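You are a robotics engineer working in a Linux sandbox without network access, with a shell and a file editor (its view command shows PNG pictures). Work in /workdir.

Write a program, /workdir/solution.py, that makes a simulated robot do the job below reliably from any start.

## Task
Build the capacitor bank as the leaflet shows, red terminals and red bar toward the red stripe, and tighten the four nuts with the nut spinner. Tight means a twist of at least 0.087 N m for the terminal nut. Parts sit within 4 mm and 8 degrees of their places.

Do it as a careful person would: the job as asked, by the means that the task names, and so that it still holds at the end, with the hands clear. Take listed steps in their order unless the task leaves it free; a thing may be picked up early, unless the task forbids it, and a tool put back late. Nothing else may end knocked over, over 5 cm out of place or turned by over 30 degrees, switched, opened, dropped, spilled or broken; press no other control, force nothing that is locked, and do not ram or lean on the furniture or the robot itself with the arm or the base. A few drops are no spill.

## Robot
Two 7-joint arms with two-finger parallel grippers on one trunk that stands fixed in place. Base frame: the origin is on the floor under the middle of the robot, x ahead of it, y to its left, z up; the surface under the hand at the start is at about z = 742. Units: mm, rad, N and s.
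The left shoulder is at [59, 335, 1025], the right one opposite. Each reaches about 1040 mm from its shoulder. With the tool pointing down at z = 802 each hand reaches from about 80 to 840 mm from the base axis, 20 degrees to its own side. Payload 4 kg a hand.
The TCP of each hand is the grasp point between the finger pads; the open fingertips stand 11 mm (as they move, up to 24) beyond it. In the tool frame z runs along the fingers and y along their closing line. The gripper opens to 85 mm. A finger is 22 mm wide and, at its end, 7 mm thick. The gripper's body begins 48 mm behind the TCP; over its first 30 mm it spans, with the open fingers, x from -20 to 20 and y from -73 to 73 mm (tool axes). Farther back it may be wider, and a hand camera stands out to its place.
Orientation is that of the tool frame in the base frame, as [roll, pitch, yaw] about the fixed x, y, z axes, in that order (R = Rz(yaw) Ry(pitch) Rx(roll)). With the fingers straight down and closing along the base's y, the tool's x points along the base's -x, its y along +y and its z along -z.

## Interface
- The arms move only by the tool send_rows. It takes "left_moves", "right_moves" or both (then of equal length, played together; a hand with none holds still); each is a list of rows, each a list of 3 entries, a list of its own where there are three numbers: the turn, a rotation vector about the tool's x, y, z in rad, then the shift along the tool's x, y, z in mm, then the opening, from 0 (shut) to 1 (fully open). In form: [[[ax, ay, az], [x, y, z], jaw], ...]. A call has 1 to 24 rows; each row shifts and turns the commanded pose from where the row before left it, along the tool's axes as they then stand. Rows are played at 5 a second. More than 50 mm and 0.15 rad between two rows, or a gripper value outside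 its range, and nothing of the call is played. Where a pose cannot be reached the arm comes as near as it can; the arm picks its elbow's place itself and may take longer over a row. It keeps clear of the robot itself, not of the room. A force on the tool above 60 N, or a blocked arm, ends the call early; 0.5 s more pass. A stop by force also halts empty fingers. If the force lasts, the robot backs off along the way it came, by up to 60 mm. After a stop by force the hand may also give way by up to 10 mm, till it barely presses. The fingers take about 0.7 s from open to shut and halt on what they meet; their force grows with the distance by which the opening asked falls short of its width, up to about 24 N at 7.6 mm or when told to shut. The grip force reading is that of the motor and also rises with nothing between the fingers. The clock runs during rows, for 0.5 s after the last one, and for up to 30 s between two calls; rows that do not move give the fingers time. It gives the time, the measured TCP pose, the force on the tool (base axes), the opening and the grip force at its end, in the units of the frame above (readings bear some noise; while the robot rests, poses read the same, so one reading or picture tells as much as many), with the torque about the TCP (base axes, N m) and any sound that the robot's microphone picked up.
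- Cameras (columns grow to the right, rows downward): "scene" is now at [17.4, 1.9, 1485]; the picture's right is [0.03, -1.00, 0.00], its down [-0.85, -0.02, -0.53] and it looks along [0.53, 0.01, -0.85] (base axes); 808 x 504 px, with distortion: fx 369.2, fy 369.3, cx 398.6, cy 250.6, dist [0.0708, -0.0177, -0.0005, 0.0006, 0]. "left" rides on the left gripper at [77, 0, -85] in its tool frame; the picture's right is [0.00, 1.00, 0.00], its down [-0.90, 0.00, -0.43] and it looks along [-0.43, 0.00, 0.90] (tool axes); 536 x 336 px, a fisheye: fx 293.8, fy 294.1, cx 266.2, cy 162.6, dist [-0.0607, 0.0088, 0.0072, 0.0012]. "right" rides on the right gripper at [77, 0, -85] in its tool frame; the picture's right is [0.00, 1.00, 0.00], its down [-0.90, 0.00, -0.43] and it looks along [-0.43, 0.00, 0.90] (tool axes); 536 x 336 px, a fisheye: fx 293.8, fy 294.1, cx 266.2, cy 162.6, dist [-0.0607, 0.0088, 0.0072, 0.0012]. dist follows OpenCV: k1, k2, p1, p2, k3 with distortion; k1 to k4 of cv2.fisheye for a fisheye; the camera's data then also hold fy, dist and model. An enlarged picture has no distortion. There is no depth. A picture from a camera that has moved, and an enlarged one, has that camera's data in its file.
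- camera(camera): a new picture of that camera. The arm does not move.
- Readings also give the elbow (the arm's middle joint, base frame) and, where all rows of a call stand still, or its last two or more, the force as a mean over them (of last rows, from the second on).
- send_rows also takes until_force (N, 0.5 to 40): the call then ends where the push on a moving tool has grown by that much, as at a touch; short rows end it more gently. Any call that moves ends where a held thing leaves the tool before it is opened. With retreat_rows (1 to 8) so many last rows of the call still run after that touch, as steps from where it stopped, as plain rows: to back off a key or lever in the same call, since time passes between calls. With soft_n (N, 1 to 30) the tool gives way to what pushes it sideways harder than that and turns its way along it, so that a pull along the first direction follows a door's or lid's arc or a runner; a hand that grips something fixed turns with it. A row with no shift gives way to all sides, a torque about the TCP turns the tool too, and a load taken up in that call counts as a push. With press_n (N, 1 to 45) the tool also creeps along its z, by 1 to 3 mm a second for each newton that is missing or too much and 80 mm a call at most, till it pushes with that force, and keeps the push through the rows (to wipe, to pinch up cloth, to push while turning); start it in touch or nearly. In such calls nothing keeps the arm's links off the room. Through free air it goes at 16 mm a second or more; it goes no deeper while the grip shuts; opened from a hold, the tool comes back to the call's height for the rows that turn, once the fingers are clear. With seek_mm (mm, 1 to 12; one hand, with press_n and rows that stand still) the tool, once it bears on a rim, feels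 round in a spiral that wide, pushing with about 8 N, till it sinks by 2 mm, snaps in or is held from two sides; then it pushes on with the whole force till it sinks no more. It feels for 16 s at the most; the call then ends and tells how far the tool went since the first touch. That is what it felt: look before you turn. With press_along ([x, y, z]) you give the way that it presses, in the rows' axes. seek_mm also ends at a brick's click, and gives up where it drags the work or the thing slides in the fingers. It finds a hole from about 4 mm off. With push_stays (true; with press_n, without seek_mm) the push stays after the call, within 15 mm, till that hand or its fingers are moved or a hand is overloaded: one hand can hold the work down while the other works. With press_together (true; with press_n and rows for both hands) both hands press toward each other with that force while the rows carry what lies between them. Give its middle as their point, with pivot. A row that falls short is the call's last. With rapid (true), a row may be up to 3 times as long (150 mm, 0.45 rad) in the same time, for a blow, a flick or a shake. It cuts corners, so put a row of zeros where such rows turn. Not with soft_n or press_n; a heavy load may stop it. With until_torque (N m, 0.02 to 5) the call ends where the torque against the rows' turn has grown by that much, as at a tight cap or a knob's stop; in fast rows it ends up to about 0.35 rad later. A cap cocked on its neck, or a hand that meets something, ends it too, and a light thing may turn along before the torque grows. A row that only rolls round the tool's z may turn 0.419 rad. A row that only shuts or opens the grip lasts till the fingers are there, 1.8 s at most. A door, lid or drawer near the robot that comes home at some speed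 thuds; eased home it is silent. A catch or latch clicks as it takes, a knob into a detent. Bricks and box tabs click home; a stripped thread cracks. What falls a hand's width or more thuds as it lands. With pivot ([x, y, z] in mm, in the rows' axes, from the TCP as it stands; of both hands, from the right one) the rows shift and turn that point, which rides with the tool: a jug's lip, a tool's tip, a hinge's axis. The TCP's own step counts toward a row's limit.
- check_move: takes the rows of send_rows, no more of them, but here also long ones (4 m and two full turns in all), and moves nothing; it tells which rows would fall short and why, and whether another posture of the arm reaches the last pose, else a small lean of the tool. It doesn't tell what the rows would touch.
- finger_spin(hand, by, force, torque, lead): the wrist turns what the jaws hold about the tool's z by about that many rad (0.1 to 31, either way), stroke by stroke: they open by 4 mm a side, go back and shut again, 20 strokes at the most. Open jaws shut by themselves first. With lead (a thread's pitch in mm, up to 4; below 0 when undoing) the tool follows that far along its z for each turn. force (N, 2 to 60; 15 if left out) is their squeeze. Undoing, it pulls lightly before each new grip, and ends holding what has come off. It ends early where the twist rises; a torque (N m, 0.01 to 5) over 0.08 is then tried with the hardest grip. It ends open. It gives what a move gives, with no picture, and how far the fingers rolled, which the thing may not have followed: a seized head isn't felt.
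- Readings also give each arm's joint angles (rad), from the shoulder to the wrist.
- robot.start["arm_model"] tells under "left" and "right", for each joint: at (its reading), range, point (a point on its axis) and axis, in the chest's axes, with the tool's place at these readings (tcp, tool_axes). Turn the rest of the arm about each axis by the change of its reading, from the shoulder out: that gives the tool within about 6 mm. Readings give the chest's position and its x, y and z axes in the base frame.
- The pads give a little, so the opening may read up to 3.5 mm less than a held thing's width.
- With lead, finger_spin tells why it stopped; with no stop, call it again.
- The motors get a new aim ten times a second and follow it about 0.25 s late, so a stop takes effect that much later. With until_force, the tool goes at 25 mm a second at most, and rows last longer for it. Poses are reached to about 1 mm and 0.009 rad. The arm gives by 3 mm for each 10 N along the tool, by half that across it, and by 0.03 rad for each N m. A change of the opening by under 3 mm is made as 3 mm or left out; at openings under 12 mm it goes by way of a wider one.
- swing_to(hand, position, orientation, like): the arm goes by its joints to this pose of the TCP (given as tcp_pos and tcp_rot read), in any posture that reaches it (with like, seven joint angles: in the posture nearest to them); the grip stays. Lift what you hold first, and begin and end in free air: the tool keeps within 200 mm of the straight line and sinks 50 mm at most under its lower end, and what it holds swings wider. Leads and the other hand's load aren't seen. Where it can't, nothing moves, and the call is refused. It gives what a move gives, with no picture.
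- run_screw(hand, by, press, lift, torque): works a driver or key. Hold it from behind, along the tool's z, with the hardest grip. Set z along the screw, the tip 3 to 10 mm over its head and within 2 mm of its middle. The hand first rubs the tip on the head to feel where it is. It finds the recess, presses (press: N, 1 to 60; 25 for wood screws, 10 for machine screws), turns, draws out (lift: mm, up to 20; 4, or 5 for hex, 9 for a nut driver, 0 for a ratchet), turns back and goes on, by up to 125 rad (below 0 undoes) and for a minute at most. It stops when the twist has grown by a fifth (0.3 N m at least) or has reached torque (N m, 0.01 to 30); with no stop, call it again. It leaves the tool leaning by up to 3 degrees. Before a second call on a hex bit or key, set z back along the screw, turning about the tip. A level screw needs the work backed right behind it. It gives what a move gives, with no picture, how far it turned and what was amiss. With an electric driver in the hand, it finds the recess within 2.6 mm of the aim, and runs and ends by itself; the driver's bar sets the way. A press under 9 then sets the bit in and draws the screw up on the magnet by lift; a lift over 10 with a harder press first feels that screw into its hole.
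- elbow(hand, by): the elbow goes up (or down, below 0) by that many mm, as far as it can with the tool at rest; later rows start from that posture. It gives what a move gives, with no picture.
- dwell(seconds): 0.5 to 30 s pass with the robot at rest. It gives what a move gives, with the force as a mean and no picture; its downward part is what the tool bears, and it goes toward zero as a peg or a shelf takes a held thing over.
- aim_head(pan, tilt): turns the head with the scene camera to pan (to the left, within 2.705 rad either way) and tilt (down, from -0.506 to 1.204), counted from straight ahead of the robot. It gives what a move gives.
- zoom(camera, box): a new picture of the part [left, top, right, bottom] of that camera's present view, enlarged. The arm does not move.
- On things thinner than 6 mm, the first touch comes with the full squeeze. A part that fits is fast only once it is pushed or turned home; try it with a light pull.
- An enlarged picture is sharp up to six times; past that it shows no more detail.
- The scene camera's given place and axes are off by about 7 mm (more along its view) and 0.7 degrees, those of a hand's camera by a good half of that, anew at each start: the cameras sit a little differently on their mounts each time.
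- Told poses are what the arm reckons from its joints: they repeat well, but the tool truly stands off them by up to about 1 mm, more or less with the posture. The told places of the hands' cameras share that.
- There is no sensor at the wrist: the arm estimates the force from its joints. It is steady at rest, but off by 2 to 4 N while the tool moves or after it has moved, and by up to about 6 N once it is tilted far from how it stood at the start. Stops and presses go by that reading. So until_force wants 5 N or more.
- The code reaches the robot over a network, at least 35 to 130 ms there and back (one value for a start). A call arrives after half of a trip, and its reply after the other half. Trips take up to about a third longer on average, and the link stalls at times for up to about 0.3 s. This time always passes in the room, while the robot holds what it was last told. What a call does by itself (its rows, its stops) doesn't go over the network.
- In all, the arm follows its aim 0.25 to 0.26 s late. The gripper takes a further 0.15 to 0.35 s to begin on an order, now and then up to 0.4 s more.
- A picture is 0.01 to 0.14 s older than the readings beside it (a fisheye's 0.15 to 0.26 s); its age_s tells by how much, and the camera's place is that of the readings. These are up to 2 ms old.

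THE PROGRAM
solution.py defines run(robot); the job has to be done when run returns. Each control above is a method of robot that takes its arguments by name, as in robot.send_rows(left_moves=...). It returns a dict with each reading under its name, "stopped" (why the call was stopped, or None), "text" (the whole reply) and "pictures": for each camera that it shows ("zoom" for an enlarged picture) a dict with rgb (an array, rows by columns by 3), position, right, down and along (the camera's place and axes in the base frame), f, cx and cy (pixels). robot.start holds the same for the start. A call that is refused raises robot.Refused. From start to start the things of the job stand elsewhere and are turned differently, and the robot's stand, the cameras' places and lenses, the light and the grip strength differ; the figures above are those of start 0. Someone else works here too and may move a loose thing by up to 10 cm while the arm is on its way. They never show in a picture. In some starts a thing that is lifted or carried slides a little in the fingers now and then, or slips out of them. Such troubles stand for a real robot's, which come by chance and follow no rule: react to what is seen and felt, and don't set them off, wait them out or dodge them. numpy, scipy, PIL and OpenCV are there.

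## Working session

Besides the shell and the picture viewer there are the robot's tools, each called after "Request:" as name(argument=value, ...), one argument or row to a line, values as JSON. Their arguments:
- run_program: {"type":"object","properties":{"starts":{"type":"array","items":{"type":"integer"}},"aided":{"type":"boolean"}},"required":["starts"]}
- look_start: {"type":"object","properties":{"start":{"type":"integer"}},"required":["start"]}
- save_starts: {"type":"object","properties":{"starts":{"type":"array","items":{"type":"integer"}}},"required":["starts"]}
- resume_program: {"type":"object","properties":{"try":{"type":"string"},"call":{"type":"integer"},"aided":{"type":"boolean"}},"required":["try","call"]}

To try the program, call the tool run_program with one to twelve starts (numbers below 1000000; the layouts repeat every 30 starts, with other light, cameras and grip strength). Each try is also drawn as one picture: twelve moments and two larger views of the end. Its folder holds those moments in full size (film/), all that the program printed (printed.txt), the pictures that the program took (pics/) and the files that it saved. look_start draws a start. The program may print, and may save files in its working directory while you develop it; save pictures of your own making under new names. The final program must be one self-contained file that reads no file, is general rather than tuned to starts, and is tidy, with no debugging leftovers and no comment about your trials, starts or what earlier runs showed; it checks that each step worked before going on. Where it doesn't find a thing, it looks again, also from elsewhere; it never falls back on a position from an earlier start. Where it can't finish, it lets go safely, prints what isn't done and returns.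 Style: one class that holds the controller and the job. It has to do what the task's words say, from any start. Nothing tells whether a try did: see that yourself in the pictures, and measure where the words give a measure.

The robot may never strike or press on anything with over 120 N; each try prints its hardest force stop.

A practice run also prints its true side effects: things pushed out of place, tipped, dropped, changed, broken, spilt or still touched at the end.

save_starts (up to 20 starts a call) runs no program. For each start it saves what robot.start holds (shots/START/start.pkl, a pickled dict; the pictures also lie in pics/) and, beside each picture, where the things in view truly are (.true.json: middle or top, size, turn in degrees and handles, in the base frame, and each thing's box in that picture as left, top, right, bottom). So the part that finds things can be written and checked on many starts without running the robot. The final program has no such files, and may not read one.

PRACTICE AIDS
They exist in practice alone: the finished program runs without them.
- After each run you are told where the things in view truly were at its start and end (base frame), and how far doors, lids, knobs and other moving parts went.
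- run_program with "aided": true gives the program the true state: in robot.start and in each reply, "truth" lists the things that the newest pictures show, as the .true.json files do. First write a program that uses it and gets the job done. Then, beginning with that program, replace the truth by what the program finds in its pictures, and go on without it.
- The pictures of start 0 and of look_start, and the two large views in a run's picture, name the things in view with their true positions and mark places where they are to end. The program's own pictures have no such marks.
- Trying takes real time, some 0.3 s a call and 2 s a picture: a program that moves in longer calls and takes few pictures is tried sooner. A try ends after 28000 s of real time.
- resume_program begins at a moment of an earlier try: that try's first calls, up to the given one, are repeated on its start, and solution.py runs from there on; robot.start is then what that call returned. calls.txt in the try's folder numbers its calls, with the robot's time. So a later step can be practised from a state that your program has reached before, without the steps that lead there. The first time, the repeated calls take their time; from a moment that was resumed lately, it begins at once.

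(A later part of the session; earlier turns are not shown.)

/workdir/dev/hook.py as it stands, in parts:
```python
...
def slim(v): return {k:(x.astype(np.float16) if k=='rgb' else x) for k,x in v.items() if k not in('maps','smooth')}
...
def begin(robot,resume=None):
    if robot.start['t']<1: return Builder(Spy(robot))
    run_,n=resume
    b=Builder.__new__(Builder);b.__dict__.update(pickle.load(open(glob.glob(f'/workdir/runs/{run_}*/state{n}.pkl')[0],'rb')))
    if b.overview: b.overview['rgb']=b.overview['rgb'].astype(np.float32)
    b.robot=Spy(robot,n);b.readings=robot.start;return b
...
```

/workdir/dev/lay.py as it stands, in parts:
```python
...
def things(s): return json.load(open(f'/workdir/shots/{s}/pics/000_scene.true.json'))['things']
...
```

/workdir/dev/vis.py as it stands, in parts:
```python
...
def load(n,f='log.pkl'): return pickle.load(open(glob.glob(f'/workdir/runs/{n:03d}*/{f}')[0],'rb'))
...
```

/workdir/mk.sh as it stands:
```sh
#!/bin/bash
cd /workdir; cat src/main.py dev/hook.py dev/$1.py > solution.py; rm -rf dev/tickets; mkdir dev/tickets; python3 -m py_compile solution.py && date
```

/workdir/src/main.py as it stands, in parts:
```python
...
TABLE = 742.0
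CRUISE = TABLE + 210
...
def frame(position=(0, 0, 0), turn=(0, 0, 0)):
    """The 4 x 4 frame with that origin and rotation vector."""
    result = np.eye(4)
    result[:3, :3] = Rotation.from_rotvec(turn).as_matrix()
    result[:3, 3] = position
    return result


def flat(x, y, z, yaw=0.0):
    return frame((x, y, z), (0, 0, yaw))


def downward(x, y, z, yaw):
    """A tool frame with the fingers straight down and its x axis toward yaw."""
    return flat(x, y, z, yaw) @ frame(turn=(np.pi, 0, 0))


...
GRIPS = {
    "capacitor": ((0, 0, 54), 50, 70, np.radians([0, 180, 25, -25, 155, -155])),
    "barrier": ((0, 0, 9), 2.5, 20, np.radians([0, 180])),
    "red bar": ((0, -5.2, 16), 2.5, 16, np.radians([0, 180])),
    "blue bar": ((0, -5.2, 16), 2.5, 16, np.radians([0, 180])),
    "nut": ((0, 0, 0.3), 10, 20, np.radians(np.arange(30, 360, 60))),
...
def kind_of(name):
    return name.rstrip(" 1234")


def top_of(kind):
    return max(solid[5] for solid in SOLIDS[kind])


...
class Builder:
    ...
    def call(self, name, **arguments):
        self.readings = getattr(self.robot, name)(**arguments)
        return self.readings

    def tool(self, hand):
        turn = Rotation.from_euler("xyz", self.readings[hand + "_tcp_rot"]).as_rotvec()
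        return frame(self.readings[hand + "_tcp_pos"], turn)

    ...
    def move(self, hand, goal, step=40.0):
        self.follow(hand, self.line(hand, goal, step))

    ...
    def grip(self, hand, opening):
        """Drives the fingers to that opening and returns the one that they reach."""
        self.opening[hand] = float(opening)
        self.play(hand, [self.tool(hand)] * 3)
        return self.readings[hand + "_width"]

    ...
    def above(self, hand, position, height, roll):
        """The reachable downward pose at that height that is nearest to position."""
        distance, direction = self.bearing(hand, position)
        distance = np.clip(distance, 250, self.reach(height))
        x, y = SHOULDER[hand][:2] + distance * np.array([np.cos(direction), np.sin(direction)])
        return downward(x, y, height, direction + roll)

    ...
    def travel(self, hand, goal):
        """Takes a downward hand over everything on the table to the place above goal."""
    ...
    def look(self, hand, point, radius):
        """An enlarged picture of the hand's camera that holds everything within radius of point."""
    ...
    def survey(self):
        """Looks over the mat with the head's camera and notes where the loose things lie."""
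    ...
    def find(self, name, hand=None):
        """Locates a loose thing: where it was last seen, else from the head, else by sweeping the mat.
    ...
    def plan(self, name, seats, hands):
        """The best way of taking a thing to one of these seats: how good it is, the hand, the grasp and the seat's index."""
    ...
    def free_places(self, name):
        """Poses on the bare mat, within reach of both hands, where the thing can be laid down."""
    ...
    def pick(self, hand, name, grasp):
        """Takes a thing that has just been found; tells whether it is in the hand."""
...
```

View /workdir/pics/a.png

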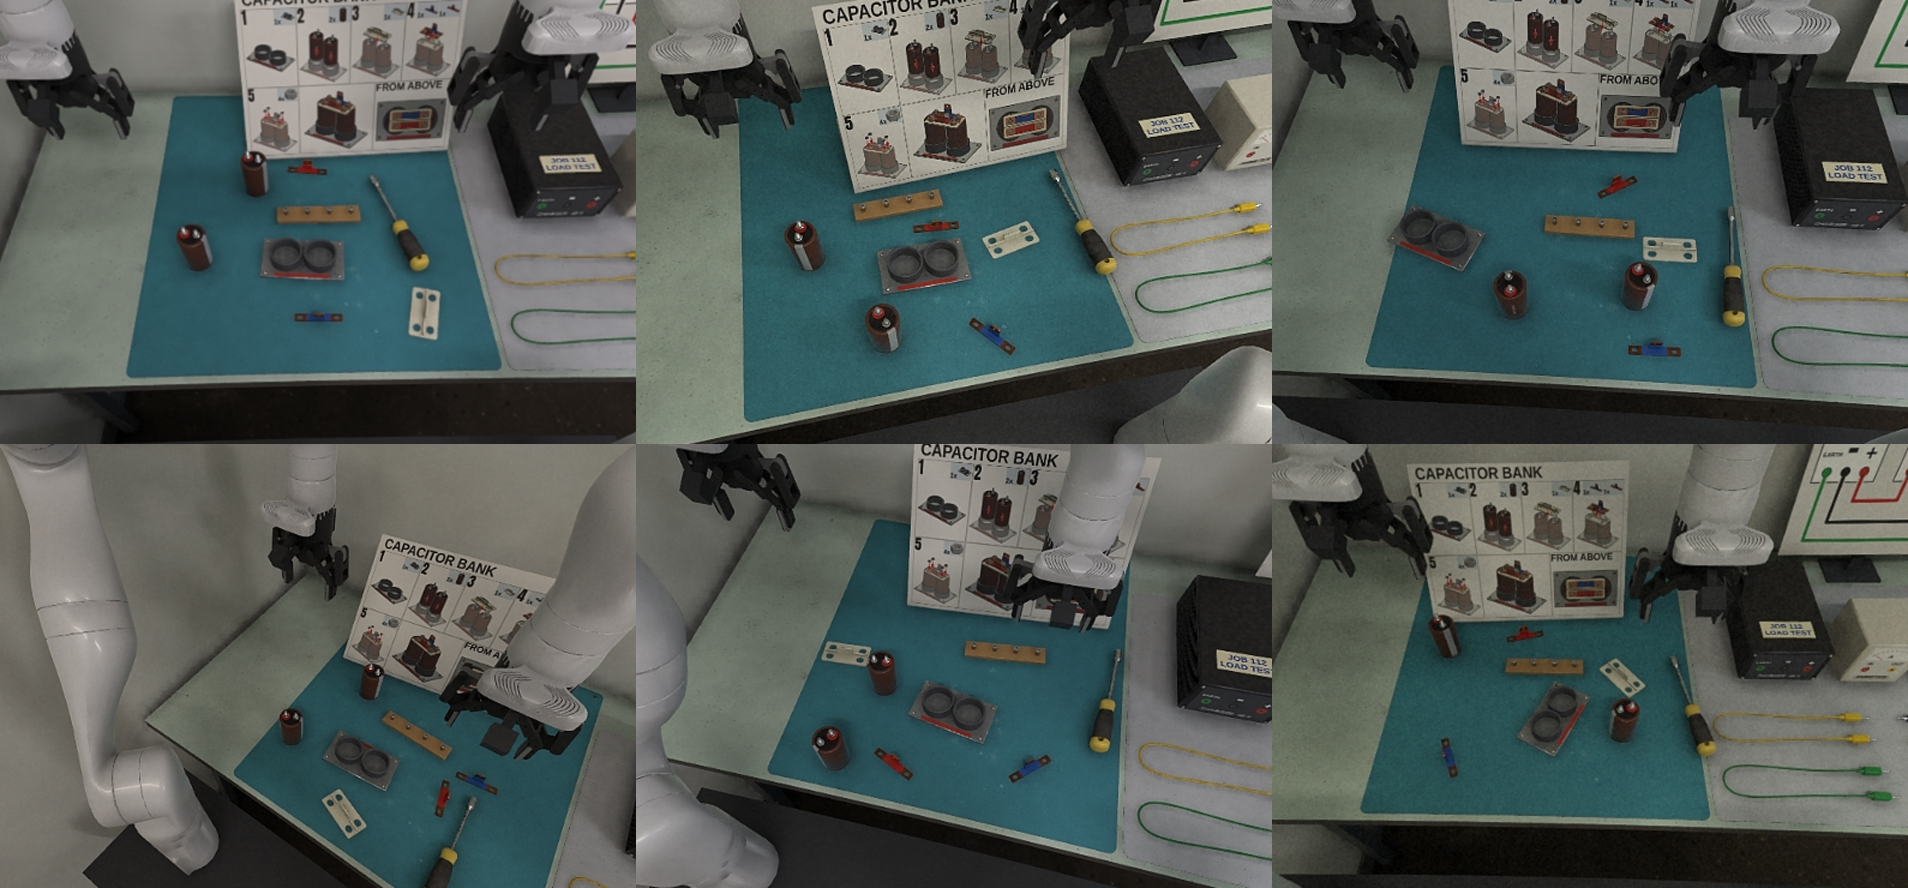

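```bash
cd /workdir; nproc; free -g | head -2; python3 -c "
import json;d=json.load(open('shots/3/pics/000_scene.true.json'));print(d.keys());[print(t) for t in d['things'] if any(w in t['name'] for w in('bar','nut','capacitor','holder'))]" | cut -c1-420; cp src/main.py dev/main_v3.py
cat > dev/x8.py <<'E'
def run(robot):
    b=begin(robot);rng=np.random.default_rng(int(abs(robot.start['left_tcp_pos'][0])*10))
    def truthlist():
        t=b.robot.last.get('truth') or [];return t.get('things',t) if isinstance(t,dict) else t
    def record(h,name,P,tag):
        out=[]
        for k,(shift,z,roll,rad) in enumerate((((0,0,0),CRUISE,rng.uniform(-2,2),200),((rng.uniform(-30,30),rng.uniform(-30,30),0),880,rng.uniform(-2.5,2.5),130))):
            b.opening[h]=85;b.travel(h,b.above(h,P+shift,z,roll));b.move(h,b.above(h,P+shift,z,roll));v=b.look(h,np.r_[P[:2],TABLE],rad);T=truthlist();out.append((slim(v),T))
            cv2.imwrite(f'd{b.robot.n:04d}_{tag}.jpg',np.clip(v['rgb'][...,::-1]*100,0,255).astype(np.uint8))
        word={'barrier':'barrier','red bar':'red bus','blue bar':'blue bus','nut':'terminal nut','spinner':'spinner'}.get(name,'stud capacitor')
        c=[t for t in T if word in t['name']]
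        if c:
            t=min(c,key=lambda t:norm(np.array(t['centre'][:2])-P[:2])+(1000 if name=='nut' and t['centre'][2]>757 else 0));print('LANDED',tag,name,P[:2].round(),{k:x for k,x in t.items() if k in('centre','yaw','foot_top_z','size')})
        else: t=None;print('LANDED',tag,name,'not in view')
        pickle.dump((name,P,out,b.level[h],dict(b.things)),open(f'd{b.robot.n:04d}_{tag}.pkl','wb'))
        return t
    try:
        b.survey();b.find('plate','left')
        for name in('nut','nut','nut','barrier','red bar','blue bar','capacitor 1','capacitor 2'):
            for mode in('natural','tilted'):
                if name=='nut' and mode=='tilted': break
                try:
                    h=b.find(name);ease,h2,grasp,_=b.plan(name,[b.things[name]],['left'])
                    if ease<=0: print('skip',name);break
                    if h!='left': b.find(name,'left')
                    h='left'
                    if not b.pick(h,name,grasp): break
                    T=b.tool(h);P=T[:3,3].copy()
                    if mode=='natural':
                        z=rng.uniform(870,950);b.move(h,b.above(h,P,z,b.roll(h,T)))
                    else:
                        P=b.free_places(name)[rng.integers(4)][:3,3];b.travel(h,b.above(h,P,900,rng.uniform(-1.5,1.5)));s=rng.choice([-1,1])
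                        b.move(h,b.above(h,P,880,b.roll(h,b.tool(h)))@frame(turn=(s*1.25,0,0) if 'cap' not in name else (0,1.0,0)))
                    n,hold=b.held.pop(h);P=(b.tool(h)@hold)[:3,3];b.grip(h,min(85,GRIPS[kind_of(name)][1]+(4 if mode=='natural' else 40)));b.call('dwell',seconds=1.5);b.things.pop(name,None)
                    b.move(h,b.above(h,b.tool(h)[:3,3],CRUISE,b.roll(h,downward(*b.tool(h)[:3,3],np.arctan2(b.tool(h)[1,1],b.tool(h)[0,1])+np.pi/2))))
                    t=record(h,name,P,mode+'_'+name.replace(' ',''))
                    if name!='nut':
                        if t is None or abs(t['foot_top_z'][1]-t['foot_top_z'][0]-top_of(kind_of(name)))>3: break
                        b.things[name]=flat(*t['centre'][:2],TABLE)
                except (RuntimeError,robot.Refused) as e:
                    print('Trouble',e);b.held.clear();b.things.pop(name,None);b.grip('left',85);break
            if name!='nut': b.things.pop(name,None)
        b.survey();pickle.dump((slim(b.overview),truthlist()),open('overview.pkl','wb'))
    except Exception: traceback.print_exc(file=sys.stdout)
E
./mk.sh x8
```

```text
2
               total        used        free      shared  buff/cache   available
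Mem:               3           0           3           0           0           3
dict_keys(['time_s', 'things'])
{'name': 'capacitor clamp plate', 'centre': [543.0, 170.0, 756.0], 'size': [150.0, 84.0, 29.0], 'yaw': 159.0, 'tilt': 0, 'foot_top_z': [742.0, 771.0], 'box': [299, 189, 358, 247]}
{'name': 'brown stud capacitor', 'centre': [338.0, -101.0, 790.0], 'size': [50.0, 50.0, 96.0], 'yaw': -147.0, 'tilt': 0, 'foot_top_z': [742.0, 838.0], 'box': [436, 270, 466, 308]}
{'name': 'brown stud capacitor', 'centre': [367.0, 200.0, 790.0], 'size': [50.0, 50.0, 96.0], 'yaw': -5.0, 'tilt': 0, 'foot_top_z': [742.0, 838.0], 'box': [287, 256, 320, 295]}
{'name': 'cream insulating barrier', 'centre': [578.0, -192.0, 753.0], 'size': [92.0, 46.0, 22.0], 'yaw': 168.0, 'tilt': 0, 'foot_top_z': [742.0, 764.0], 'box': [468, 190, 491, 222]}
{'name': 'red bus bar', 'centre': [436.0, -162.0, 755.0], 'size': [82.0, 14.0, 27.0], 'yaw': 81.0, 'tilt': 0, 'foot_top_z': [742.0, 769.0], 'box': [455, 248, 492, 262]}
{'name': 'blue bus bar', 'centre': [336.0, -18.0, 755.0], 'size': [82.0, 14.0, 27.0], 'yaw': -165.0, 'tilt': 0, 'foot_top_z': [742.0, 769.0], 'box': [401, 280, 418, 316]}
{'name': 'terminal nut', 'centre': [452.0, 45.0, 760.0], 'size': [10.0, 12.0, 5.0], 'yaw': -75.0, 'tilt': 0, 'foot_top_z': [758.0, 762.0]}
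{'name': 'terminal nut', 'centre': [463.0, 5.0, 760.0], 'size': [10.0, 12.0, 5.0], 'yaw': -75.0, 'tilt': 0, 'foot_top_z': [758.0, 762.0]}
{'name': 'terminal nut', 'centre': [474.0, -36.0, 760.0], 'size': [10.0, 12.0, 5.0], 'yaw': -75.0, 'tilt': 0, 'foot_top_z': [758.0, 762.0]}
{'name': 'terminal nut', 'centre': [485.0, -76.0, 760.0], 'size': [10.0, 12.0, 5.0], 'yaw': -75.0, 'tilt': 0, 'foot_top_z': [758.0, 762.0]}
{'name': 'wooden peg holder', 'centre': [468.0, -16.0, 752.0], 'size': [160.0, 36.0, 20.0], 'yaw': -75.0, 'tilt': 0, 'foot_top_z': [742.0, 762.0], 'box': [372, 229, 444, 258]}
{'name': 'nut spinner', 'centre': [389.0, -275.0, 757.0], 'size': [229.0, 34.0, 30.0], 'yaw': 4.0, 'tilt': 0, 'foot_top_z': [742.0, 772.0], 'handles': [[321.0, -279.0, 756.0]], 'box': [514, 228, 552, 326]}
{'name': 'capacitor bank leaflet', 'centre': [794.0, 10.0, 874.0], 'size': [420.0, 193.0, 265.0], 'yaw': -95.0, 'tilt': 0, 'foot_top_z': [742.0, 1007.0], 'box': [303, 23, 484, 173]}
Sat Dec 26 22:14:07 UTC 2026
```

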